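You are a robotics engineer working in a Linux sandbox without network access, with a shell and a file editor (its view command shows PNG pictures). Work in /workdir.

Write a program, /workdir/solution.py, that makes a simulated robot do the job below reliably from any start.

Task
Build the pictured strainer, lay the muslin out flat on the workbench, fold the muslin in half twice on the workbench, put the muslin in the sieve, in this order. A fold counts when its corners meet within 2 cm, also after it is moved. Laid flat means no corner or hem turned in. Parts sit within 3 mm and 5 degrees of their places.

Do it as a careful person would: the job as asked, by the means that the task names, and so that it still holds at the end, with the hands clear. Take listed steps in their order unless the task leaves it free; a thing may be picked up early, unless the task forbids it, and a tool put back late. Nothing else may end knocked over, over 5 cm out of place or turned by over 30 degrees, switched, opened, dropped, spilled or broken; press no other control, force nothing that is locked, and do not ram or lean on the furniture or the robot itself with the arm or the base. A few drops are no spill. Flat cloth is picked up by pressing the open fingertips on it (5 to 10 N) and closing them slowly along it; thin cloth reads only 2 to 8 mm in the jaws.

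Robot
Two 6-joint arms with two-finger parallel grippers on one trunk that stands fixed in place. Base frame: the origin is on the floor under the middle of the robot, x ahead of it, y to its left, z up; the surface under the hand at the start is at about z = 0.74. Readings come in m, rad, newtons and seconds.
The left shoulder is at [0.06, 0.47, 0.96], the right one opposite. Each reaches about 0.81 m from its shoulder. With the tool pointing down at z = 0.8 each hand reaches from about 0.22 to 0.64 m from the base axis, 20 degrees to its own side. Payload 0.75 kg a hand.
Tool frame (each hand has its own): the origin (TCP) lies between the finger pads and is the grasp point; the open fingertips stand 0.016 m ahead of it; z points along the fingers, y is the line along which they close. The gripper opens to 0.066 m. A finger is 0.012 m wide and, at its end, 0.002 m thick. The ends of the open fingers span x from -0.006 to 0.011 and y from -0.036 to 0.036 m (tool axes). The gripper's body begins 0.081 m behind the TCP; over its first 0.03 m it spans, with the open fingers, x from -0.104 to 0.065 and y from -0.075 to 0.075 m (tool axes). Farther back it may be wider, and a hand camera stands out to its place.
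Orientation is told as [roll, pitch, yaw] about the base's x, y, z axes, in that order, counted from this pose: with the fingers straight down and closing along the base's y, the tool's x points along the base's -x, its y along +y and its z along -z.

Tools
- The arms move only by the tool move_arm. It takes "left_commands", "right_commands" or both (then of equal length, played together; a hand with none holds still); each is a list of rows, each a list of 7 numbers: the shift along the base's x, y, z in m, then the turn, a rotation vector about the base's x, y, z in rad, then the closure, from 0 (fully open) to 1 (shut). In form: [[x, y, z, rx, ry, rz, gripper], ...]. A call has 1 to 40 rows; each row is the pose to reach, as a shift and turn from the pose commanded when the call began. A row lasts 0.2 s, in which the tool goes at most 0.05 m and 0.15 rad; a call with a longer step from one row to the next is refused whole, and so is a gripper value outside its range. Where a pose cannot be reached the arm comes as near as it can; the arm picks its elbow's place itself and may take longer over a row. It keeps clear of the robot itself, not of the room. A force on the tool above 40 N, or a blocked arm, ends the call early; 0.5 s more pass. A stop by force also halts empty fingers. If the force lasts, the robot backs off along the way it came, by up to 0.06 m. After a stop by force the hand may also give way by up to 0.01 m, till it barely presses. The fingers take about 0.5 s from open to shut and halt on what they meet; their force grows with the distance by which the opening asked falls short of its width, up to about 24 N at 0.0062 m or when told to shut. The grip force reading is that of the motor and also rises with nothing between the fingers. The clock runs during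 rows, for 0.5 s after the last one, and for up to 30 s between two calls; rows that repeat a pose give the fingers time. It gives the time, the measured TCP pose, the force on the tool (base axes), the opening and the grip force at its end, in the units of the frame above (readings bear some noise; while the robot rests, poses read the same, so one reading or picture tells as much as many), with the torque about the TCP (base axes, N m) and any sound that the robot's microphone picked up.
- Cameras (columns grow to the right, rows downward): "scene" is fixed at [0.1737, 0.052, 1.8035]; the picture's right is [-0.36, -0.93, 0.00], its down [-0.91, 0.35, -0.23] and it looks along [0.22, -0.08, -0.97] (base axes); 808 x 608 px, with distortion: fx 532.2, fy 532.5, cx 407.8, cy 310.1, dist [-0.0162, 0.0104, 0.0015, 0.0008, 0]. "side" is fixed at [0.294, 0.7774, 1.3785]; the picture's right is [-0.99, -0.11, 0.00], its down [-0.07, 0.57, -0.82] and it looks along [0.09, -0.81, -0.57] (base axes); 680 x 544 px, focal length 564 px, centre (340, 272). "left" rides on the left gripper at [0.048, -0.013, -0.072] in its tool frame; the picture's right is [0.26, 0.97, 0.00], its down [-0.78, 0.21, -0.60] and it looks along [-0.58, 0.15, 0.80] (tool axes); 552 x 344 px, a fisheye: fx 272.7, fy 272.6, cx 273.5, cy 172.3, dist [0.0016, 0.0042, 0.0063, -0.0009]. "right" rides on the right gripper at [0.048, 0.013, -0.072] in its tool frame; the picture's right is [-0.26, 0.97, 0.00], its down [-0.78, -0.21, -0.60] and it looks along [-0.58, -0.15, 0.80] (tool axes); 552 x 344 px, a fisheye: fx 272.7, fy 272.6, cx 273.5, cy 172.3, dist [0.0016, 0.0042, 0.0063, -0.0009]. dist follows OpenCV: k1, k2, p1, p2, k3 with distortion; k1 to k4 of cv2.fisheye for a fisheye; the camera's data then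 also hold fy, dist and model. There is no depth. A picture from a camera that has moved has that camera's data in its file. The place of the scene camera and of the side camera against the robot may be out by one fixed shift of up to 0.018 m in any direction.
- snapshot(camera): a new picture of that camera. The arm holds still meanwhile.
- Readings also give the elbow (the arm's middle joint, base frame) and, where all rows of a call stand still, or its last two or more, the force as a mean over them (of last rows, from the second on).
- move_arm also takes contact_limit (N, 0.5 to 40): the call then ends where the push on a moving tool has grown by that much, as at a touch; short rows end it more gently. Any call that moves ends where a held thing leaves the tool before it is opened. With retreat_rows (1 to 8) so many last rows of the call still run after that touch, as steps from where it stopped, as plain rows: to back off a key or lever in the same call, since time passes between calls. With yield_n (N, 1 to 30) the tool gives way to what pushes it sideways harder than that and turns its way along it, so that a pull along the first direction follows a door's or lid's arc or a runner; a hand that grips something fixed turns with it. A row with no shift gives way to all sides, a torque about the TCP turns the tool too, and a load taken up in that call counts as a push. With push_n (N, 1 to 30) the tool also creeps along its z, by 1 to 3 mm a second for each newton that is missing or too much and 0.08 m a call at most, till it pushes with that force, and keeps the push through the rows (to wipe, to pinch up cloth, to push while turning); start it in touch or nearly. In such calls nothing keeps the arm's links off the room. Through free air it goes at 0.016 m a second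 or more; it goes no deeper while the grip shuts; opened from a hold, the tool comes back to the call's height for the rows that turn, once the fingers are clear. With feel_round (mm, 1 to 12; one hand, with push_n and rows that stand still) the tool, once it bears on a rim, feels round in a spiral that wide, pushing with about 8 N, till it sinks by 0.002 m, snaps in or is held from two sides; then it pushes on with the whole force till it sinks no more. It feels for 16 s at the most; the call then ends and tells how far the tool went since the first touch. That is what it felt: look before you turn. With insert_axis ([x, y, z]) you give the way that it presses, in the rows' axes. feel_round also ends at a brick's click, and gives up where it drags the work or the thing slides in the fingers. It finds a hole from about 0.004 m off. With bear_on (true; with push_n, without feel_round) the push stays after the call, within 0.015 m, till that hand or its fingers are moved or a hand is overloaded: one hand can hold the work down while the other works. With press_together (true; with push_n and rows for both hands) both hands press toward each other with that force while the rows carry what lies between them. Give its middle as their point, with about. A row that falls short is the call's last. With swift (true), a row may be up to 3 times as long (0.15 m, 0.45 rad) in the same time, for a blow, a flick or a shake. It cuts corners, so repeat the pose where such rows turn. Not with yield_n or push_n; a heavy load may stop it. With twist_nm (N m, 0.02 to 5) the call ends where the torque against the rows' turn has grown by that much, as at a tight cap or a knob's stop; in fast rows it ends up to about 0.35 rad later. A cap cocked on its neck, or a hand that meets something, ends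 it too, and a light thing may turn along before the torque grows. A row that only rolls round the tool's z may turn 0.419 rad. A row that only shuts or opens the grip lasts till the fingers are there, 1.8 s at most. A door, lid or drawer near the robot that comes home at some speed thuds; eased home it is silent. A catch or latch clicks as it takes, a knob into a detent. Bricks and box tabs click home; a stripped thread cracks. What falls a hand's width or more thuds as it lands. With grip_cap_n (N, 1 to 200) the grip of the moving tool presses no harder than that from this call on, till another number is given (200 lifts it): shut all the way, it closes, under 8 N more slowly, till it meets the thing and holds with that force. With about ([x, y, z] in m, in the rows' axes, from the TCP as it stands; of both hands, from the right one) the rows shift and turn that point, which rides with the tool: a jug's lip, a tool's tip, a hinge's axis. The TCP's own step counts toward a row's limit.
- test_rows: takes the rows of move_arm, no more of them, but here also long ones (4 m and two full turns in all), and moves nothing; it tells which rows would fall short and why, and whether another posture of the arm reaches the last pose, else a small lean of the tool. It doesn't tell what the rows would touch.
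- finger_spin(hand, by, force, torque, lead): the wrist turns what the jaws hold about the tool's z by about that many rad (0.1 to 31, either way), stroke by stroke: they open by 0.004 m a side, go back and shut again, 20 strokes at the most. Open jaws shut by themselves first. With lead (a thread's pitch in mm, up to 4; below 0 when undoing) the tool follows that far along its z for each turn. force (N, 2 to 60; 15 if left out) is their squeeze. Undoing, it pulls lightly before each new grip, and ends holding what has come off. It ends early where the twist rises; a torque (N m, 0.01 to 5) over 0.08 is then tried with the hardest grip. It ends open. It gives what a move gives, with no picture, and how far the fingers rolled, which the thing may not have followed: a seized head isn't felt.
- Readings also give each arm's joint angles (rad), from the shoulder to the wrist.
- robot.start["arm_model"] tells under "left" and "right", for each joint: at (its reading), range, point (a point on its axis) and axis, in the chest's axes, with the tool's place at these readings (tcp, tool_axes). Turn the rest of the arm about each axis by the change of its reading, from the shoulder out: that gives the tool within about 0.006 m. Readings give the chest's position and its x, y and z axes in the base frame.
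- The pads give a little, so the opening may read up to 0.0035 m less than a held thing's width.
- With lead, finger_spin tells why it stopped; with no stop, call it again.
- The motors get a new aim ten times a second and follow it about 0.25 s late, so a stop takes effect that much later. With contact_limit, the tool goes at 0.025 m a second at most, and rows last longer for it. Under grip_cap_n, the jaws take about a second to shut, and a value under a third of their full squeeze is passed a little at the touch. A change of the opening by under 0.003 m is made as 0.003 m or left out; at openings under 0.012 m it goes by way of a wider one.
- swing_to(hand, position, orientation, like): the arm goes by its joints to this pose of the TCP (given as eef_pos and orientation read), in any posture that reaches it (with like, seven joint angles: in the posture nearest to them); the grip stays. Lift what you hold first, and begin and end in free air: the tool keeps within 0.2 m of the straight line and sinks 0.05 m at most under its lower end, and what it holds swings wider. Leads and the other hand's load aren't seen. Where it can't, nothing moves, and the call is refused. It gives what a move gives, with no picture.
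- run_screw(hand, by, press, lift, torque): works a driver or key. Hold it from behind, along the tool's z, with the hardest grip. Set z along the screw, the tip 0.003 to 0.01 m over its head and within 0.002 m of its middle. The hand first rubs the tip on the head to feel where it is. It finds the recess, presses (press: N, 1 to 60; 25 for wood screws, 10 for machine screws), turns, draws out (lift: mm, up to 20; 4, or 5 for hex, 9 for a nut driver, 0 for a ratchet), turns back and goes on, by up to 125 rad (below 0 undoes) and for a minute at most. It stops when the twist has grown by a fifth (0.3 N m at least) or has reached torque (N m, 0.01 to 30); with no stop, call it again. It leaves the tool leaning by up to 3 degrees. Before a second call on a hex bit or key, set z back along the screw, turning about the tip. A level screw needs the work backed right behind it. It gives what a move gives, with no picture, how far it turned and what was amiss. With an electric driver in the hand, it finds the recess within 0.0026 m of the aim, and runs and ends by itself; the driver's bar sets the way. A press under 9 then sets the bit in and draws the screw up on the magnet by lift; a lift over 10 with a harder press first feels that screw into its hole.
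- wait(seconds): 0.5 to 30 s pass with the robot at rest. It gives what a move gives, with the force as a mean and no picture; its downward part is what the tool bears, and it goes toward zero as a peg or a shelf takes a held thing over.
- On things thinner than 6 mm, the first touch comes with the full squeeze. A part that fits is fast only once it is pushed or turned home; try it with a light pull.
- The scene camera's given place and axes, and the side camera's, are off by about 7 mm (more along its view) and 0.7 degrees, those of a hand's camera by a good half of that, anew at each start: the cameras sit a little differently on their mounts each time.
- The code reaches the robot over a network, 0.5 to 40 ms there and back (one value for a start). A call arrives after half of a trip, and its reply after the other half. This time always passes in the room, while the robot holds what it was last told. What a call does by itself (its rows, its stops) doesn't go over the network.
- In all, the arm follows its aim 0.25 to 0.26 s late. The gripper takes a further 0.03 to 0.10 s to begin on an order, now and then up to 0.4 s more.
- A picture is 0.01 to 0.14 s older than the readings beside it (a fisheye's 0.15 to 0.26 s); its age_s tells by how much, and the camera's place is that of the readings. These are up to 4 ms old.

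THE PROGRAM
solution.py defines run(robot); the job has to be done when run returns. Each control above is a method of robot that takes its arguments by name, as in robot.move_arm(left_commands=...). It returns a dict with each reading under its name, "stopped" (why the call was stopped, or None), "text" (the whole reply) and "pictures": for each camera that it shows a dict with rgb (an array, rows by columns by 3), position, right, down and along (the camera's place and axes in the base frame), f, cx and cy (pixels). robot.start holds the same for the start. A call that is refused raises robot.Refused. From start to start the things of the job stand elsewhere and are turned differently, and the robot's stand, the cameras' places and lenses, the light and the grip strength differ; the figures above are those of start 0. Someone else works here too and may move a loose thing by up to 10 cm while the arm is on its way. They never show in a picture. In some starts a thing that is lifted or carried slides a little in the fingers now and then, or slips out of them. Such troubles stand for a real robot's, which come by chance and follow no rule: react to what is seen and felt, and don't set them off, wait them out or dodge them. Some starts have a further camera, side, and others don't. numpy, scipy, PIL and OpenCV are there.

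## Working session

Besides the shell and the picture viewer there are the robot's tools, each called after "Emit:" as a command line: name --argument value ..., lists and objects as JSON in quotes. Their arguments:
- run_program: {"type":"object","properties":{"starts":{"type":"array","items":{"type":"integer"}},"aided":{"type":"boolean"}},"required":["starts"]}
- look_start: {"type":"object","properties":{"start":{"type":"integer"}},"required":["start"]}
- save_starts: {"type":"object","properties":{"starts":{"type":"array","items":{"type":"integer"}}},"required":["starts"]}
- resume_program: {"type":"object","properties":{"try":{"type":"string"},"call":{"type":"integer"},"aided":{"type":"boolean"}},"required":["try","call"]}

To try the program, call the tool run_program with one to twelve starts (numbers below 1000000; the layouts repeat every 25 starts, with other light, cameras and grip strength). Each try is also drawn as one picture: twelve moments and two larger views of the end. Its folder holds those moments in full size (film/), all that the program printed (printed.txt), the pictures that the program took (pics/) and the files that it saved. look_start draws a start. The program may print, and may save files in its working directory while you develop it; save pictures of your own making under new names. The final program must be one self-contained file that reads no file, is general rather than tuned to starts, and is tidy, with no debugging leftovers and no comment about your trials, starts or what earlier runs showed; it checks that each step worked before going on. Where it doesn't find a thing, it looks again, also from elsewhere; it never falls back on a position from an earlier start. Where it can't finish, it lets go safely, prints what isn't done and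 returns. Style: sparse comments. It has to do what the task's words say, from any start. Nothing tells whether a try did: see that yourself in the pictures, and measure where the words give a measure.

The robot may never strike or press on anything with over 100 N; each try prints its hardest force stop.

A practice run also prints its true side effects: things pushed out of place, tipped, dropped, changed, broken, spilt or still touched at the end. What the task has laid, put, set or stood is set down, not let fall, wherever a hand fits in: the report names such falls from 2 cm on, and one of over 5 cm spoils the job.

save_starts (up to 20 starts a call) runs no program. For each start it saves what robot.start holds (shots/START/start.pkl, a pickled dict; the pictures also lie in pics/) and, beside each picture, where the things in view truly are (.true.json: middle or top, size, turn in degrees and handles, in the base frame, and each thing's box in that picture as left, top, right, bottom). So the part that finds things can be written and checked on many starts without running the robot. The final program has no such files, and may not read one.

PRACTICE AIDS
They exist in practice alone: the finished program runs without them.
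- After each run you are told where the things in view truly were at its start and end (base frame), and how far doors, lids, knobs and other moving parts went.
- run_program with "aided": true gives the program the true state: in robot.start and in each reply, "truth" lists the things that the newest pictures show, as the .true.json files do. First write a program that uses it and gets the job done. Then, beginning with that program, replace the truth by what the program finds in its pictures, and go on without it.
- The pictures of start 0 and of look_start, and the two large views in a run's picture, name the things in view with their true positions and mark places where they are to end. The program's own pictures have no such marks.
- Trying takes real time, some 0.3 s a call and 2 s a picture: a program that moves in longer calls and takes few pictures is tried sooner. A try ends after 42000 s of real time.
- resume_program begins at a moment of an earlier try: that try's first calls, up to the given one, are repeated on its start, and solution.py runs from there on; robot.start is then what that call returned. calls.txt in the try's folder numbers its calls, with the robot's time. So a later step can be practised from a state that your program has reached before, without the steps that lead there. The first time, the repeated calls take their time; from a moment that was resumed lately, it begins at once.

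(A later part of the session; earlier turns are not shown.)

```bash
cd /workdir && sed -n 228,520p src/fold.py
```

```text
        self.rig.move({arm: [shifted(way[-1], lift * UP)] for arm, way in poses.items()}, 0.014, dogged=True, gain=0)

    def pinch(self, corners, how, box):
        """Finds each corner again from close by and pinches it; gives the corners as found."""
        grasps, found = self.grasps(corners, how), {}
        self.visit({arm: shifted(T, 0.03 * UP - 0.02 * at(T[:2, 2], 0.0) - 0.7 * how.inner * e) for arm, (T, e) in grasps.items()}, grip=0.2)
        for arm, corner in corners.items():
            near = self.close_up(arm, corner.p + 0.02 * corner.inward)
            found[arm] = near.confirm(corner, 0.012 if corner.turn == np.pi / 2 else 0.006) if near else corner
            T, e = grasps[arm] = self.aim(grasps[arm][0], found[arm], how.inner)
            offset = near.align(box, 0.012)[0] - box[0] if near and box is not None else 0
            self.grips[arm] = Grip(arm, T, tip_of(T)[:2] - offset, e[:2], turned(corner.inward, corner.slant))
        self.stroke(grasps, how, np.linspace(how.gap, 0, 7), 0.016)
        dev_pinch(self, grasps, how)
        return found

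    @staticmethod
    def holds(arm, least=0.0006):
        return arm.grip == 1 and arm.width > least

    def take(self, corners, ways, box=None):
        for how in ways:
            if self.can_pinch(corners, how):
                corners = {arm: c for arm, c in self.pinch(corners, how, box).items() if not self.holds(arm, 0.00115)}
                if not corners:
                    return
                self.release(*corners)
        raise Slip

    def release(self, *arms):
        """Opens the hands away from the cloth, so that its tips fall outward."""
        plans = {}
        for arm in arms:
            outward, slant = at(unit(arm.pose[:2, 1]), 0.0) * -np.sign(arm.pose[:2, 1] @ self.grips[arm].e), abs(arm.pose[2, 1])
            track = np.array([(4, 0), (8, 0), (8, 0), (12, 10), (15, 40)]) + slant * np.array([(0, 5), (0, 10), (15, 12), (20, 0), (20, 0)])
            plans[arm] = [shifted(arm.pose, d * outward + z * UP) for d, z in track / 1000]
        self.rig.play(plans, {arm: [1 - 0.024 / GAPE] * 5 for arm in arms}, gain=0, dogged=True)

    def slide(self, places, gap=0.064, turn=0.0):
        """Presses the right hand's fingertips on the cloth and slides it over the bench through some places, turning evenly on the way."""
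        arm, start = self.right, places[0]
        steps = np.vstack([start] + [np.linspace(a, b, int(norm(b - a) / 0.013) + 2) for a, b in zip(places, places[1:])] + [places[-1]] * 2)
        moves = np.diff(steps, axis=0, prepend=[start])
        turns = turn * np.cumsum(norm(moves)) / (norm(moves).sum() + 1e-6)

        def way(T):
            return [level([*p, a]) @ level([*-start, 0]) @ T for p, a in zip(steps, turns)]

        T = self.hands.stances({arm: self.wish(arm, start, 0.001, heading(self.ahead) + 0.3 - turn, 0.0, level=True, turns=(-0.6, 1.2), work=lambda T: way(T)[::-2])})[arm]
        self.visit({arm: shifted(T, 0.04 * UP)}, grip=1 - gap / GAPE)
        self.rig.go(arm, shifted(T, 0.002 * UP), step=0.015)
        self.rig.play({arm: way(T)}, forces={arm: [-2 * UP, *at(150 * moves[1:-1], -5.0), -UP]}, dogged=True)
        if turn:
            self.rig.play({arm: [shifted(way(T)[-1], at(np.clip(places[-1] - arm.tip[:2], -0.01, 0.01), 0.0))] * 2}, forces={arm: [-4 * UP, -UP]}, dogged=True)
        print('  slide', len(places), mm(self.local(places[-1]) - self.local(start)), round(np.degrees(turn)), 'miss', mm(self.local(arm.tip[:2]) - self.local(places[-1])))
        self.rig.go(arm, shifted(way(T)[-1], 0.04 * UP), step=0.015, dogged=True, gain=0)

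    def lead(self, tracks, way=None, step=0.035, **options):
        """Leads hands that hold cloth through places over the bench; at the end the cloth hangs, or runs along a way."""
        ends = self.hands.stances({arm: Wish(track[-1] + BENCH * UP, *self.grips[arm].attitude(way)) for arm, track in tracks.items()})
        paths = self.hands.route({arm: ([p + BENCH * UP for p in track[:-1]], ends[arm]) for arm, track in tracks.items()})
        strainer = self.strainer()
        room = min(gap_to(between(A, B, t), strainer) for arm, path in paths.items() for A, B in zip([arm.pose, *path], path) for t in (0.33, 0.67, 1))
        if room < 0:
            print('  ROOM', mm(room))
        if room < -0.008 or self.rig.move(paths, step, **options)['stopped'] or not all(map(self.holds, tracks)):
            raise Slip

    def draw(self, starts, along, track, way=None, step=0.03):
        """Leads hands from their starts through steps along a direction and up."""
        self.lead({arm: [p + at(d * along, h) for d, h in track] for arm, p in starts.items()}, way, step)

    def hoist(self, places):
        """Lifts the held cloth to hang from some places, and lets it come to rest."""
        self.lead({arm: [at(arm.tip, max(arm.tip[2] - BENCH, 0.03)), at(0.6 * arm.tip + 0.4 * p, 0.7 * p[2]), p] for arm, p in places.items()}, rest=4)

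    def put_down(self):
        """Draws whatever still hangs from a hand out over the bench toward home, and lets go."""
        arms, diagonal = [arm for arm in self.rig.arms if self.holds(arm)], unit(self.ahead - self.leftward)
        if any(arm.tip[2] > BENCH + 0.045 for arm in arms):
            arm, other = arms[-1], self.rig.other(arms[-1])
            self.rig.jaws({other: 0.04})
            self.withdraw(other)
            track = [arm.tip + 0.05 * UP] + [at(self.home + d * diagonal, BENCH + h) for d, h in ((0.24, 0.37), (0.24, 0.3), (0.04, 0.04))]
            self.hands.travel({arm: (track, self.hands.stances({arm: self.wish(arm, self.home + 0.022 * diagonal, 0.015)})[arm])}, 0.035)
            arms = [arm]
        if arms:
            self.release(*arms)
        self.withdraw()


class Folder(Bench):
    def pair(self, first, second, hand):
        """Corners for the left and the right hand; hand is 1 if the cloth lies to the left of the edge between them."""
        return {self.left: first.slanted(hand * np.pi / 4), self.right: second.slanted(-hand * np.pi / 4)}

    def take_edge(self, corners, box=None, ways=AT_HEM):
        self.take(corners, ways, box)
        for grip in self.grips.values():
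            grip.face(np.sign(corners[self.left].slant) * self.ahead)

    def stretch(self):
        """Draws the hanging cloth taut, moving the right hand out until it trails its command; gives the span to keep."""
        arm, start = self.right, self.right.pose
        room = min(self.local(arm.tip)[1] - self.END - 0.03, 0.36 - norm(self.left.tip - arm.tip))
        for d in np.arange(0.02, room, 0.02):
            self.rig.go(arm, shifted(start, at(-d * self.leftward, 0.0)), step=0.014, gain=0)
            lag = d + (arm.pose - start)[:2, 3] @ self.leftward
            DEV.setdefault('lags', []).append(int(mm(lag)))
            if not all(map(self.holds, self.rig.arms)):
                raise Slip
            if lag > 0.006:
                break
        print('  stretch', DEV.pop('lags', ''), mm(norm(self.left.tip - arm.tip)))
        return norm(self.left.tip - arm.tip) - 0.004

    def lay(self):
        """Hangs the cloth from both hands and draws it out over the bench toward the robot."""
        first, length = at(self.home + 0.02 * self.ahead - 0.012 * self.leftward, 0.0), SIDE - 0.018
        far = max([length] + [d for d in length + np.arange(0, 0.07, 0.005) if norm(first[:2] + d * self.ahead - self.left.shoulder[:2]) < 0.8
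                              and self.local(first)[0] + d < self.FAR - 0.03])
        top, across = first + at(far * self.ahead, length + 0.025), at(-self.leftward, 0.0)
        self.hoist({self.left: top, self.right: top + np.clip(norm(self.left.tip - self.right.tip), 0.19, 0.21) * across})
        span, short = self.stretch(), at(self.left.tip - top, 0.0)
        dev_hang(self)
        track = first + np.array([short + at((far - 0.01) * self.ahead, length), at(0.025 * self.ahead, 0.024), 0.012 * UP])
        self.lead({self.left: track, self.right: track + span * across}, self.ahead, 0.03)

    def drape(self, places):
        """Draws the lower half of the cloth up over the bench's edge; from these places it would hang down to home."""
        out = self.NEAR - 0.024 - self.local(self.home)[0]
        self.hoist({arm: p + at(out * self.ahead, 0.025) for arm, p in places.items()})
        track = [(out, -0.06), (0.05, -0.075), (0.11, -0.09), (SIDE / 2 + 0.012, -0.095), (SIDE / 2 + 0.004, 0.01 - SIDE / 2)]
        self.draw(places, self.ahead, track, None, 0.025)

    def spread(self, hand, ways):
        """Lays a heap out by two corners. Whichever corner hung lowest lies furthest away afterwards, and is next to the one at home."""
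        print('  spread', hand)
        for attempt in range(4):
            patch = self.see('heap', 0.01)
            corners = patch.corners()
            first = max(corners, key=lambda c: c.p @ (0.5 * self.leftward - 0.85 * self.ahead) + 0.012 * c.turn)
            seconds = sorted(corners, key=lambda c: c.p @ (self.leftward if hand > 0 else -self.ahead) - 0.004 * c.turn)
            if not hand:
                self.take({self.right: seconds[0]}, ways)
                self.rig.go(self.right, shifted(self.right.pose, 0.06 * UP))
                break
            for second in seconds[:3 if attempt > 1 and norm(first.p - self.home) < 0.035 else 1]:
                if self.can_pinch(self.pair(first, second, hand), ways[0]):
                    self.take_edge(self.pair(first, second, hand), None, ways)
                    return self.lay()
            shift = self.home - first.p + 0.02 * first.inward
            shift -= max(self.local(patch.rim + shift)[:, 1].max() + 0.004 - self.EDGE, 0) * self.leftward
            if not attempt and norm(shift) > 0.03:
                start = patch.middle + (0.1 * patch.area / SIDE ** 2 - 0.01) * unit(shift)
                self.slide([start, start + shift], 0.045)
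            else:
                self.slide([first.p + 0.022 * first.inward, self.home + 0.012 * (self.ahead - self.leftward)], 0.013)
            self.withdraw(self.right)

    def shove(self, middle, area, shift, turn, lead):
        """Slides and turns the cloth, pressing so far beside its middle that it follows as one piece; gives where points go."""
        def moved(p, t=1.0):
            return middle + t * turned(shift, (t - 1) * turn / 2) + turned(p - middle, t * turn)

        aside = GYRATION * area * turn / (norm(shift) + 1e-6)
        start = middle + turned(np.array([lead, -aside]), heading(shift) - turn / 2)
        self.slide([moved(start, t) for t in np.linspace(0, 1, 2 + int(abs(turn) / 0.2))], np.clip(np.sqrt(area) - 2 * abs(aside) - 0.05, 0.02, 0.064), turn + 1e-6)
        return moved

    @property
    def berth(self):
        return self.home + max(self.NEAR + 0.024 - self.local(self.home)[0], 0.004) * self.ahead

    def way_home(self, patch, box, anchor):
        """The shift of the cloth's middle and the turn that square it up, with a point of it at home."""
        turn = wrap(heading(self.ahead - self.leftward) - heading(box[2] - box[0]))
        goal = self.berth - max(self.local(self.berth + turned(patch.rim - anchor, turn))[:, 1].max() + 0.008 - self.EDGE, 0) * self.leftward
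        return goal + turned(patch.middle - anchor, turn) - patch.middle, turn

    def bring_home(self, patch, box):
        """Slides and turns the cloth till the box's first corner is at home; gives its new silhouette and box."""
        for _ in range(7):
            shift, turn = self.way_home(patch, box, patch.tips(box)[0].p)
            if norm(shift) < 0.01 and abs(turn) < 0.06:
                break
            step = turn / np.ceil(abs(turn) / 0.9 + 1e-6)
            least = GYRATION * np.sqrt(patch.area) * abs(step) / 0.37
            shifts = max(norm(shift) * (step == turn), least) * toward(heading(shift) + np.arange(24) * np.pi / 12).T
            u, w = self.local(patch.middle + shifts[:, None] + turned(patch.rim[::5] - patch.middle, step)).T
            crowding = np.maximum([w - self.EDGE, self.END - w, u - self.FAR, self.BRINK - 0.085 - u], 0).max((0, 1))
            self.shove(patch.middle, patch.area, shifts[np.argmin(norm(shifts - shift) + 4 * crowding)], step, 0.06 - 0.03 * abs(step))
            self.withdraw(self.right)
            patch = self.see('moved')
            box = patch.square(turned(unit(box[0] - box[2]), step))
            print('  moved', round(patch.area / SIDE ** 2, 2), mm(self.local(box[0]) - self.local(self.home)), round(np.degrees(self.way_home(patch, box, box[0])[1])))
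        return patch, box

    def iron(self, patch, box, depth):
        """Lets so much of the cloth hang over the bench's edge and draws it home by its far hem; that undoes tucks and pleats."""
        normal = unit((box[2:] - box[:2]).mean(0))
        hem, (shift, turn) = patch.tip(box[2:].mean(0), -normal).p, self.way_home(patch, box, box[0])
        length = np.percentile((hem - patch.rim) @ normal, 85)
        end = patch.middle + shift + turned(hem - 0.035 * normal - patch.middle, turn)
        first = shift + (self.BRINK + min(SIDE - 0.045, max(length - 0.025, SIDE - 0.075)) - 0.035 - self.local(end)[0]) * self.ahead
        start = hem - 0.035 * normal
        if norm(first) > 0.015:
            start = self.shove(patch.middle, patch.area, first, np.clip(turn, *np.array([-7, 7]) * norm(first)), 0.03)(start)
        out = min(self.BRINK + max(length - depth, 0.085) - 0.035, self.local(start)[0])
        self.slide([start, *self.world([[u, self.local(end)[1]] for u in (out, out, self.local(self.berth)[0] + SIDE - 0.035)])])

    def edge_from_home(self, patch, box, hand):
        """The corners at the ends of the near or of the left side, if the hands can pinch them."""
        tips = patch.tips(box)
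        corners = self.pair(tips[0], tips[hand], hand)
        return corners if self.local(np.array([tips[0].p, tips[hand].p]))[:, 0].min() > self.NEAR + 0.004 and self.can_pinch(corners) else None

    def flatten(self, first=(1, AT_HEM)):
        """Works on the muslin until it lies flat; gives its near corners and its box."""
        spreads = itertools.chain([first], itertools.cycle([(-1, TOP_LAYER), (-1, TOP_LAYER), (0, TOP_LAYER), (1, AT_HEM)]))
        tried, last, limit = set(), np.inf, 0.011
        for _ in range(60):
            patch = self.see('state')
            box, share = patch.square(self.leftward - self.ahead), patch.area / SIDE ** 2
            faults = np.maximum(patch.flaws(box) - 0.005, [patch.bluntness(tip) for tip in patch.tips(box)])
            dev_state(self, patch, box, faults)
            near, smooth = faults[:2].max(), share > 0.9 and faults.max() < limit
            corners = smooth and self.edge_from_home(patch, box, 1)
            if corners:
                return corners, box
            if 0.02 < near < last - 0.008:
                tried &= {'turn'}
            last, limit = near, min(limit + 0.001 * (faults.max() < 0.025), 0.018)
            with contextlib.suppress(Slip):
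                if smooth and 'home' not in tried:
                    tried.add('home')
                    self.bring_home(patch, box)
                elif share > 0.8 and np.sum(self.local(patch.rim)[:, 0] < self.NEAR + 0.002) > 25:
                    print('  pull')
                    self.shove(patch.middle, patch.area, 0.05 * self.ahead, 0.0, 0.07)
                elif share > 0.58 and near > 0.009 and 'iron' not in tried:
                    tried.add('iron')
                    print('  iron')
                    self.iron(patch, box, min(0.05 + 1.6 * near, 0.12))
                elif share < 0.64:
                    tried = set()
                    self.spread(*next(spreads))
                elif near > limit + 0.002 and 'wipe' not in tried:
                    tried.add('wipe')
                    for tip, fault in zip(patch.tips(box), faults[:2]):
                        if fault > limit + 0.002:
                            print('  wipe')
                            self.wipe(tip, WIPES[1 + int(fault < 0.03):])
                elif faults[2:].max() > limit and 'turn' not in tried:
                    tried = {'turn'}
                    print('  turn')
                    self.bring_home(patch, np.roll(box, 1 if faults[3] > faults[2] else -1, 0))
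                else:
                    tried = set()
                    self.relay(patch, box, faults)
            self.put_down()
        raise Failure('the muslin does not lie flat')

    def relay(self, patch, box, faults):
        """Lays the cloth out anew by its best side, which is first turned to be the near or the left one."""
        first, hand = min(itertools.product((0, 1, -1), (1, -1)), key=lambda way: faults[way[0]] + faults[sum(way)] + 0.012 * abs(way[0]))
        print('  relay', first, 'A' if hand > 0 else 'B')
        corners = not first and self.edge_from_home(patch, box, hand) or self.edge_from_home(*self.bring_home(patch, np.roll(box, -first, 0)), hand)
        if not corners:
            return self.spread(1, AT_HEM)
        self.take_edge(corners)
        self.lay()

    def lay_half(self, runs, width):
        """Drapes the cloth until its lower half lies square and smooth on the bench; gives the corners of that half."""
        goal = self.berth + np.array([[0, 0], [width, 0], [width, 0.1], [0, 0.1]]) @ [-self.leftward, self.ahead]
        heights = SIDE - np.array([0.022, 0.016])
        for k in range(5):
            self.drape({arm: at(self.home - runs[arm] * self.leftward, h) for arm, h in zip(self.rig.arms, heights)})
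            patch = self.silhouette(self.rig.look(None, 'half'), 0.003)
            if patch is None:
                raise Slip
            hem = patch.align(goal, 0.04, 0.04, (3, 0, 1))
            tips = [patch.confirm(Corner(p, unit(self.ahead - arm.side * self.leftward)), 0.03) for arm, p in zip(self.rig.arms, hem)]
            flaws = patch.flaws(hem + [[0], [0], [0.1], [0.1]] * unit(hem[3] - hem[0]), 0.07)[:2]
            leads = ([tip.p for tip in tips] - goal[:2]) @ self.ahead
            dev_half(self, tips, flaws, leads)
            if max(flaws.max(), np.ptp(leads), -leads.min(), self.local(tips[0].p)[1] - self.EDGE + 0.017) < 0.014 + 0.002 * k:
                break
            heights -= np.clip(0.6 * leads, -0.02, 0.02)
        return dict(zip(self.rig.arms, tips)), unit(hem[[1, 3]] - hem[0])

    def first_fold(self, corners, box):
```

```bash
cd /workdir && cat src/dev.py src/main.py src/job.py src/exp31.py
```

```text
import pickle, os
np.set_printoptions(linewidth=200, suppress=True, precision=4)
LOG=[]
KNOWN={}
def print(*a):
    with open('log.txt','a') as f: f.write(' '.join(str(x) for x in a)+'\n')
def note_truth(T):
    legs=[t for t in T if t['name']=='bamboo leg']
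    if legs: KNOWN['legs']=legs
    KNOWN.update({t['name']:t for t in T[::-1]})
_look=Rig.look
def look(self,arm=None,tag=''):
    name=arm.name if arm else 'scene'
    r=self.robot.snapshot(camera=name);T=r.get('truth') or []
    if not KNOWN: note_truth(self.robot.start.get('truth') or [])
    note_truth(T)
    view=View(r['pictures'][name])
    if arm: view.pose=arm.pose@arm.mount
    elif self.scene_pose is not None: view.pose=self.scene_pose
    import sys
    tag=tag or sys._getframe(1).f_code.co_name
    LOG.append(1);view.number=len(LOG);view.truth=T
    state={a.name:dict(pose=a.pose,q=a.q,errors=a.errors,mount=a.mount,width=a.width) for a in self.arms}
    pickle.dump((name,tag,dict(r['pictures'][name],pose=view.pose,state=state,calls=CALLS[0]),T),open('snap%03d.pkl'%len(LOG),'wb'))
    return view
Rig.look=look
def side(rig,tag=''):
    try: r=rig.robot.snapshot(camera='side')
    except rig.robot.Refused: return
    LOG.append(1);pickle.dump(('side',tag,r['pictures']['side'],r.get('truth') or []),open('snap%03d.pkl'%len(LOG),'wb'))
CALLS=[0]
_take=Rig.take
def take(self,reply):
    self.clock=reply['clock']
    import re,sys
    where=[]
    fr=sys._getframe(1)
    while fr: where.append(fr.f_code.co_name);fr=fr.f_back
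    where='<'.join(w for w in where if w not in('send','play','move','go','travel','run','<module>'))[:28]
    if reply['stopped']: print('   STOP',round(reply['clock'],1),where,reply['stopped'][8:52])
    for m in re.findall(r'(\w+) hand out of reach[^(]*\(([^)]*)',reply['text']): 
        if reply['clock']>DEV.get('short',0)+3: print('   SHORT',round(reply['clock'],1),where,m[0],m[1][:30])
        DEV['short']=reply['clock']
    return _take(self,reply)
Rig.take=take
def save_state(job,name='state.pkl'):
    pickle.dump(dict(arms={a.name:(a.errors,a.mount,a.nominal) for a in job.rig.arms},scene=job.rig.scene_pose,stand=job.stand,board=job.board,known=KNOWN),open(name,'wb'))
def load_state(job,name):
    d=pickle.load(open(name,'rb'))
    for a in job.rig.arms: a.errors,a.mount,a.nominal=d['arms'][a.name]
    job.rig.scene_pose,job.stand,job.board=d['scene'],d['stand'],d['board'];KNOWN.update(d['known'])
def true_stand():
    s=KNOWN['drip stand'];return level([*s['centre'][:2],np.radians(s['yaw']+90)],BOARD)
def dev_leg(b,view,corner):
    if 'legs' not in KNOWN: return ''
    S=true_stand();want=np.array([corner[0]*.0875,corner[1]*.0875,SOCKET_FLOOR+LEG/2])
    d,t=min(((apply(inv(S),t['centre'])-want,t['tilt']) for t in KNOWN['legs']),key=lambda x:norm(x[0]))
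    return 'TRUE',(d*1000).round(1),t
def dev_sieve(b,view):
    t=[t for t in view.truth if t['name']=='sieve' and 'centre' in t]
    if not t: return ''
    t=t[0];S=true_stand()
    return 'TRUE',(apply(inv(S),t['centre'])*1000).round(1),t['tilt'],wrap(t['yaw']-KNOWN['drip stand']['yaw'],90),t['foot_top_z']

def start_no():
    import re
    return int(re.search(r'start(\d+)',os.getcwd())[1])
def quick(job):
    name=f'/workdir/states/{start_no()}.pkl'
    if os.path.exists(name): load_state(job,name);job.park()
    else: job.calibrate();save_state(job)
def mus():
    m=KNOWN['muslin'];return np.array(m['own_corners']),m.get('lies_open')
def true_corners(f):
    G=f.job.stand@inv(true_stand());c=apply(G,mus()[0]);c[:,2]=mus()[0][:,2];return c
def try_build(job):
    job.calibrate();save_state(job)
    b=Builder(job)
    try: b.legs();b.sieve()
    except Failure as e:
        print('FAIL',e);job.rig.jaws({a:0.06 for a in job.rig.arms});job.park()
    save_state(job,'built.pkl')
    print('end',job.rig.clock)
def mm(x): return np.round(np.asarray(x)*1000).astype(int)

import itertools
DEV={}
def ordered(f,box):
    c=true_corners(f);ways=[np.roll(c[::d],k,0) for d in (1,-1) for k in range(4)]
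    return min(ways,key=lambda x:np.sum(np.minimum(norm(x[:,:2]-box),.15)))
def dev_pinch(f,grasps,how):
    for arm in grasps: f.rig.look(arm,'pinched')
    c=true_corners(f);name=[n+str(w.index(how)) for n,w in (('H',AT_HEM),('T',TOP_LAYER),('B',BOTH_LAYERS)) if how in w][0]
    print('  pinch',name,*[f'{a.name[0]}{a.width*1000:.1f} t{np.sort(mm(norm(c-a.tip)))[0]} s{np.degrees(f.grips[a].skew):.0f}' for a,(T,e) in grasps.items()],'#',len(LOG))
def dev_hang(f):
    f.rig.look(None,'hang');side(f.rig,'hang');c=true_corners(f);out=[]
    for a in f.rig.arms:
        i=np.argmin(norm(c-a.tip));b=min([(i+1)%4,(i-1)%4],key=lambda m:c[m,2]);out.append(norm(c[b]-a.tip))
    print('  hang',mm(out),'f',*[round(float(np.dot(a.force[:2],f.leftward))) for a in f.rig.arms])
def dev_state(f,patch,box,flaws):
    if f.rig.clock>DEV.get('limit',1e9): raise Failure('time')
    if patch.area<.5*SIDE**2: return print('state',round(f.rig.clock),mus()[1],'#',len(LOG))
    c=ordered(f,box);d=norm(c[:,:2]-box-.004*unit(box.mean(0)-box))
    print('state',round(f.rig.clock),mus()[1],*[f'{mm(x)}/{mm(y)}z{mm(p[2]-BENCH)}' for x,y,p in zip(flaws,d,c)],'at',mm(f.local(box[0])-f.local(f.home)),'#',len(LOG))
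def dev_half(f,tips,flaws,leads):
    c=true_corners(f);low=c[np.argsort(c[:,2])[:2]];low=low[np.argsort(-low[:,1])];p=np.array([t.p for t in tips])
    print('  half',mm(flaws),'lead',mm(leads),'w',mm(f.local(p[0])-f.local(f.home))[1],'off',mm(f.local(low[:,:2])-f.local(p)).ravel(),'#',len(LOG))
    DEV['low']=[int(np.argmin(norm(c-p))) for p in low]
def dev_save(job): save_state(job)
def dev_tips(f,tag):
    f.rig.look(None,tag);c=true_corners(f);a,b=DEV.get('low',(0,1));d=(b-a)%4;c=c[[a,(a-d)%4,(b+d)%4,b]];loc=f.local(c[:,:2])
    if tag.endswith('1'): print(tag.upper(),round(f.rig.clock),'L',mm(loc[1]-loc[0]),'R',mm(loc[2]-loc[3]),'z',mm(c[:,2]-BENCH),'#',len(LOG))
    else: print(tag.upper(),round(f.rig.clock),mm(loc[0]-f.local(f.home if tag!='end' else f.job.stand[:2,3])),*mm(loc[1:]-loc[0]),'z',mm(c[:,2]-BENCH),'gap',mm(norm(loc[:,None]-loc).max()),mm(norm(c[:,None]-c).max()),'#',len(LOG))
def trace_build(*a):
    with open('build.txt','a') as f: f.write(' '.join(str(x) for x in a)+'\n')
def resumed(robot,run='031'):
    old=pickle.load(open(f'/workdir/shots/{start_no()%25}/start.pkl','rb'))
    robot.start['pictures']=old['pictures']
    for k in old: robot.start.setdefault(k,old[k])
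    job=Job(robot);load_state(job,f'/workdir/runs/{run}_start{start_no()}/built.pkl')
    f=Folder(job);job.rig.clock=0
    f.follow_strainer();f.home=f.choose_home();f.withdraw()
    return f
def measure(f,xy):
    arm=f.right;T=f.hands.stances({arm:f.wish(arm,xy,0.0)})[arm];f.visit({arm:shifted(T,0.03*UP)},grip=0.9);f.rig.go(arm,shifted(T,0.008*UP),step=0.015);z=[]
    for n in (5,15):
        f.rig.play({arm:[T]*3},forces={arm:[-0.7*n*UP,-n*UP,-n*UP]},dogged=True);z.append(round((arm.tip[2]-BENCH)*1000,1))
    f.rig.go(arm,shifted(T,0.03*UP),step=0.015,gain=0);return [float(x) for x in z]

def dev_held(f):
    for a in f.rig.arms: f.rig.look(a,'held')
    c=true_corners(f);B=f.bench[:3,:3]
    print('  held',*[a.name[0]+' '+' '.join(str(mm((p-a.tip)@B)) for p in c[np.argsort(c[:,2])] if norm(p-a.tip)<.07) for a in f.rig.arms])
def dev_inspect(f,box,ks,tag):
    ends={arm:Corner(box[k],unit(box.mean(0)-box[k] if len(ks)<2 else unit(box[k-1]-box[k])+unit(box[k-3]-box[k])),slant=arm.side*np.pi/4*(len(ks)>1)) for arm,k in ks.items()}
    if not f.can_pinch(ends): return print('  no inspect')
    f.visit({arm:shifted(T,0.04*UP-0.02*at(T[:2,2],0.0)-0.017*e) for arm,(T,e) in f.grasps(ends,AT_HEM[0]).items()},grip=0.0)
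    for arm in ends: f.rig.look(arm,tag)
    f.withdraw(*ends)
def layers(f):
    c=true_corners(f);a,b=DEV.get('low',(0,1));d=(b-a)%4;return c[[a,(a-d)%4,(b+d)%4,b]]
def dev_low(f,spot):
    a=f.left;f.rig.look(a,'low');p=apply(a.pose,[0,a.width/2,TIP]);print('  low',mm([*(f.local(p[:2])-spot),p[2]-BENCH]),'tips',*[mm([*(f.local(c[:2])-spot),c[2]-BENCH]) for c in layers(f)])
def dev_scooped(f):
    a=f.left;f.rig.look(a,'pinched')
    print('  scooped',round(a.width*1000,1),*[mm((p-a.tip)@a.pose[:3,:3]) for p in layers(f)],'#',len(LOG))
def dev_jut(f,tip,goal,box):
    print('  jutted',mm(f.local(tip)-f.local(goal)),'true',mm(f.local(layers(f)[0,:2])-f.local(goal)),round(np.degrees(heading(box[1]-box[0])-heading(-f.leftward))),'#',len(LOG))
def endgame(f):
    f.second_fold();dev_tips(f,'fold2')
    f.pick_up();f.carry();f.rig.look(f.left,'inspect3');f.withdraw();dev_tips(f,'end');print('DONE',f.in_sieve())
    trace_build('  end', dev_sieve(None, f.rig.look()), [dev_leg(None, None, c)[1:] for c in CORNERS])
def from_strip(robot,run):
    f=resumed(robot,run);c=true_corners(f);o=np.argsort(-c[:,1]);a=min(o[:2],key=lambda k:c[k,2]);DEV['low']=[a,[k for k in o[2:] if (k-a)%2][0]]
    dev_tips(f,'fold1');return f
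def dev_count():
    DEV['count']=DEV.get('count',0)+1;return True
def failed(e):
    import traceback;print('FAIL',repr(e),[(x.name,x.lineno) for x in traceback.extract_tb(e.__traceback__)])

report=print
def dev_begin(w):
    if isinstance(w,Folder):
        save_state(w.job,'built.pkl');print('built',round(w.rig.clock),'home',mm(w.local(w.home)));DEV['limit']=w.rig.clock+LIMIT
def dev_end(job):
    print('DONE',round(job.rig.clock));trace_build('  end', dev_sieve(None, job.rig.look()), [dev_leg(None, None, c)[1:] for c in CORNERS])
LIMIT=380

def _slip(self):
    import sys;print('  SLIP',sys._getframe(1).f_code.co_name)
Slip.__init__=_slip


STEPS = ['building the strainer', 'laying the muslin out flat', 'folding it in half twice', 'putting it in the sieve']


def run(robot):
    job, worker = Job(robot), None
    try:
        for kind in Builder, Folder:
            worker = kind(job)
            dev_begin(worker)
            worker.work()
    except Exception as trouble:
        failed(trouble)
        report(f"Not done: {', '.join(STEPS[job.done:])} ({trouble}).")
        for step in ([worker.put_down] if worker else []) + [job.park]:
                step()
    dev_end(job)


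class Job:
    def __init__(self, robot):
        self.rig = Rig(robot)
        self.left, self.right = self.rig.arms
        self.stand = self.board = None
        self.done = 0

    def rest(self, arm):
        return frame(rotz(arm.side * 0.2) @ DOWN, [0.22, arm.side * 0.55, 1.1])

    def park(self, *arms):
        arms = [arm for arm in arms or self.rig.arms if apart(arm.pose, self.rest(arm))[0] > 0.03 or not arm.synced]
        paths = {arm: [shifted(arm.pose, max(1.0 - arm.p[2], 0) * UP), self.rest(arm)] for arm in arms if arm.synced or arm.p[2] < 0.97}
        if paths:
            self.rig.move(paths, step=0.048)
        for arm in arms:
            if not arm.synced:
                self.rig.swing(arm, self.rest(arm))

    def calibrate(self):
        for _ in range(3):
            self.park()
            self.rig.scene_pose = None
            scene = self.rig.look()
            stand, seen = find_stand(scene)
            if seen < 0.45:
                continue
            survey = Survey(self.rig, scene, stand)
            for arm in self.rig.arms:
                good = survey.calibrate(arm)
                self.park(arm)
                if not good:
                    break
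            else:
                self.stand, self.board = survey.part(0, survey.x), survey.part(1, survey.x)
                return
        raise Failure('the drip stand was not found')

    def relocate(self):
        """Parks the hands and follows the stand and the board if they have been moved."""
        self.park()
        view = self.rig.look()
        near = locate(view, STAND_EDGES, flat(self.stand), BOARD, 0.009, 0.06)
        stand, seen = near if near[1] > 0.55 else max(near, find_stand(view), key=lambda fit: fit[1])
        if seen > 0.4 and norm(apply(stand, STAND_EDGES.points) - apply(self.stand, STAND_EDGES.points)).max() > 0.003:
            self.stand = stand
        board, sure = locate(view, BOARD_EDGES, flat(self.board), BOARD, 0.009, 0.06)
        if sure < 0.5:
            board, sure = locate(view, BOARD_EDGES, flat(self.stand @ BOARD_FROM_STAND), BOARD, 0.03, 0.15)
        trace_build('relocate', seen, sure, (stand - self.stand)[:2, 3] * 1000, (board - self.board)[:2, 3] * 1000)
        if sure > 0.5 and apart(board, self.board)[0] > 0.003:
            self.board = board

def let_go(f,arm,along,kind):
    if kind=='old': return f.release(arm)
    y=at(unit(arm.pose[:2,1])*-np.sign(arm.pose[:2,1]@along),0.0);T=shifted(arm.pose,(BENCH-arm.tip[2])*UP)
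    way=at(-along,0.0)
    tr=np.array(kind)/1000
    for part in (tr[:4],tr[4:]):
        f.rig.play({arm:[shifted(T,d*way+h*UP+g/2*y) for d,h,g in part]},{arm:1-part[:,2]/GAPE},gain=0,dogged=True);f.rig.look(arm,'opened')
def fold2(self,aside=.064,h=.034,kind='old',slant=0.0,tilt=0.0,how=BOTH_LAYERS,short=.005,wipes=(),first=None):
    arm=self.right
    patch, box = self.folded(SIDE)
    along, normal = unit(box[1] - box[0]), turned(unit(box[2] - box[1]), np.pi / 2)
    self.take({arm: patch.tip(box[1] + aside * unit(box[2] - box[1]), normal).slanted(slant)}, how, box)
    p = self.grips[arm].p
    self.draw({arm: at(p, 0.0)}, -along, first or [(0.05, h+.014), (0.1, h+.008), (0.135, h)], along, 0.015)
    view = self.rig.look(None, 'half')
    self.cleared(view, box[1] + np.mgrid[0.01:0.04:0.002, 0.005:0.08:0.002].T @ unit(box[[0, 2]] - box[1]))
    spot = ((box[1] - p) @ along + short) * along + cross(along, p - box[1]) * unit(box[3] - box[0])
    seen, stub = self.silhouette(view, 0.003), box[[0, 0, 3, 3]] + [[0], [0.1], [0.1], [0]] * along
    stub = seen.align(stub, 0.025, 0.04, (2, 3, 0)) if seen else stub
    g=self.grips[arm];g.rock+=tilt*np.sign(toward(g.yaw+g.skew+np.pi/2)@along)
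    self.draw({arm: at(stub[0] + spot, 0.0)}, along, [(.02,h),(0,h),(0,.02)], along, 0.015)
    print('tilt',yaw_and_tilt(arm.pose)[1].round(2))
    self.rig.look(arm,'held');side(self.rig,'held');dev_tips(self, 'held2')
    let_go(self,arm,along,kind);self.withdraw(arm);dev_tips(self,'raw2')
    if wipes:
        self.wipe(Corner(stub[0] + 0.008 * unit(stub[3]-stub[0]), turned(along, 0.45)), wipes);self.withdraw(arm);dev_tips(self,'fold2')
ARC=[(0,9,0),(0,9,14),(1,9,30),(2,9,46),(6,14,46),(13,26,46),(23,40,46),(36,50,46),(42,62,46)]
PLOUGH=[(0,10,0),(0,10,14),(1,10,26),(2,10,40),(12,12,40),(24,14,40),(36,16,40),(48,22,40),(52,60,40)]
def run(robot):
    lines=open('/workdir/queue.txt').read().splitlines();open('/workdir/queue.txt','w').write('\n'.join(lines[1:]))
    print('VAR',lines[0]);f=from_strip(robot,'067')
    try: eval(f'fold2(f,{lines[0]})')
    except Exception as e: failed(e)
```

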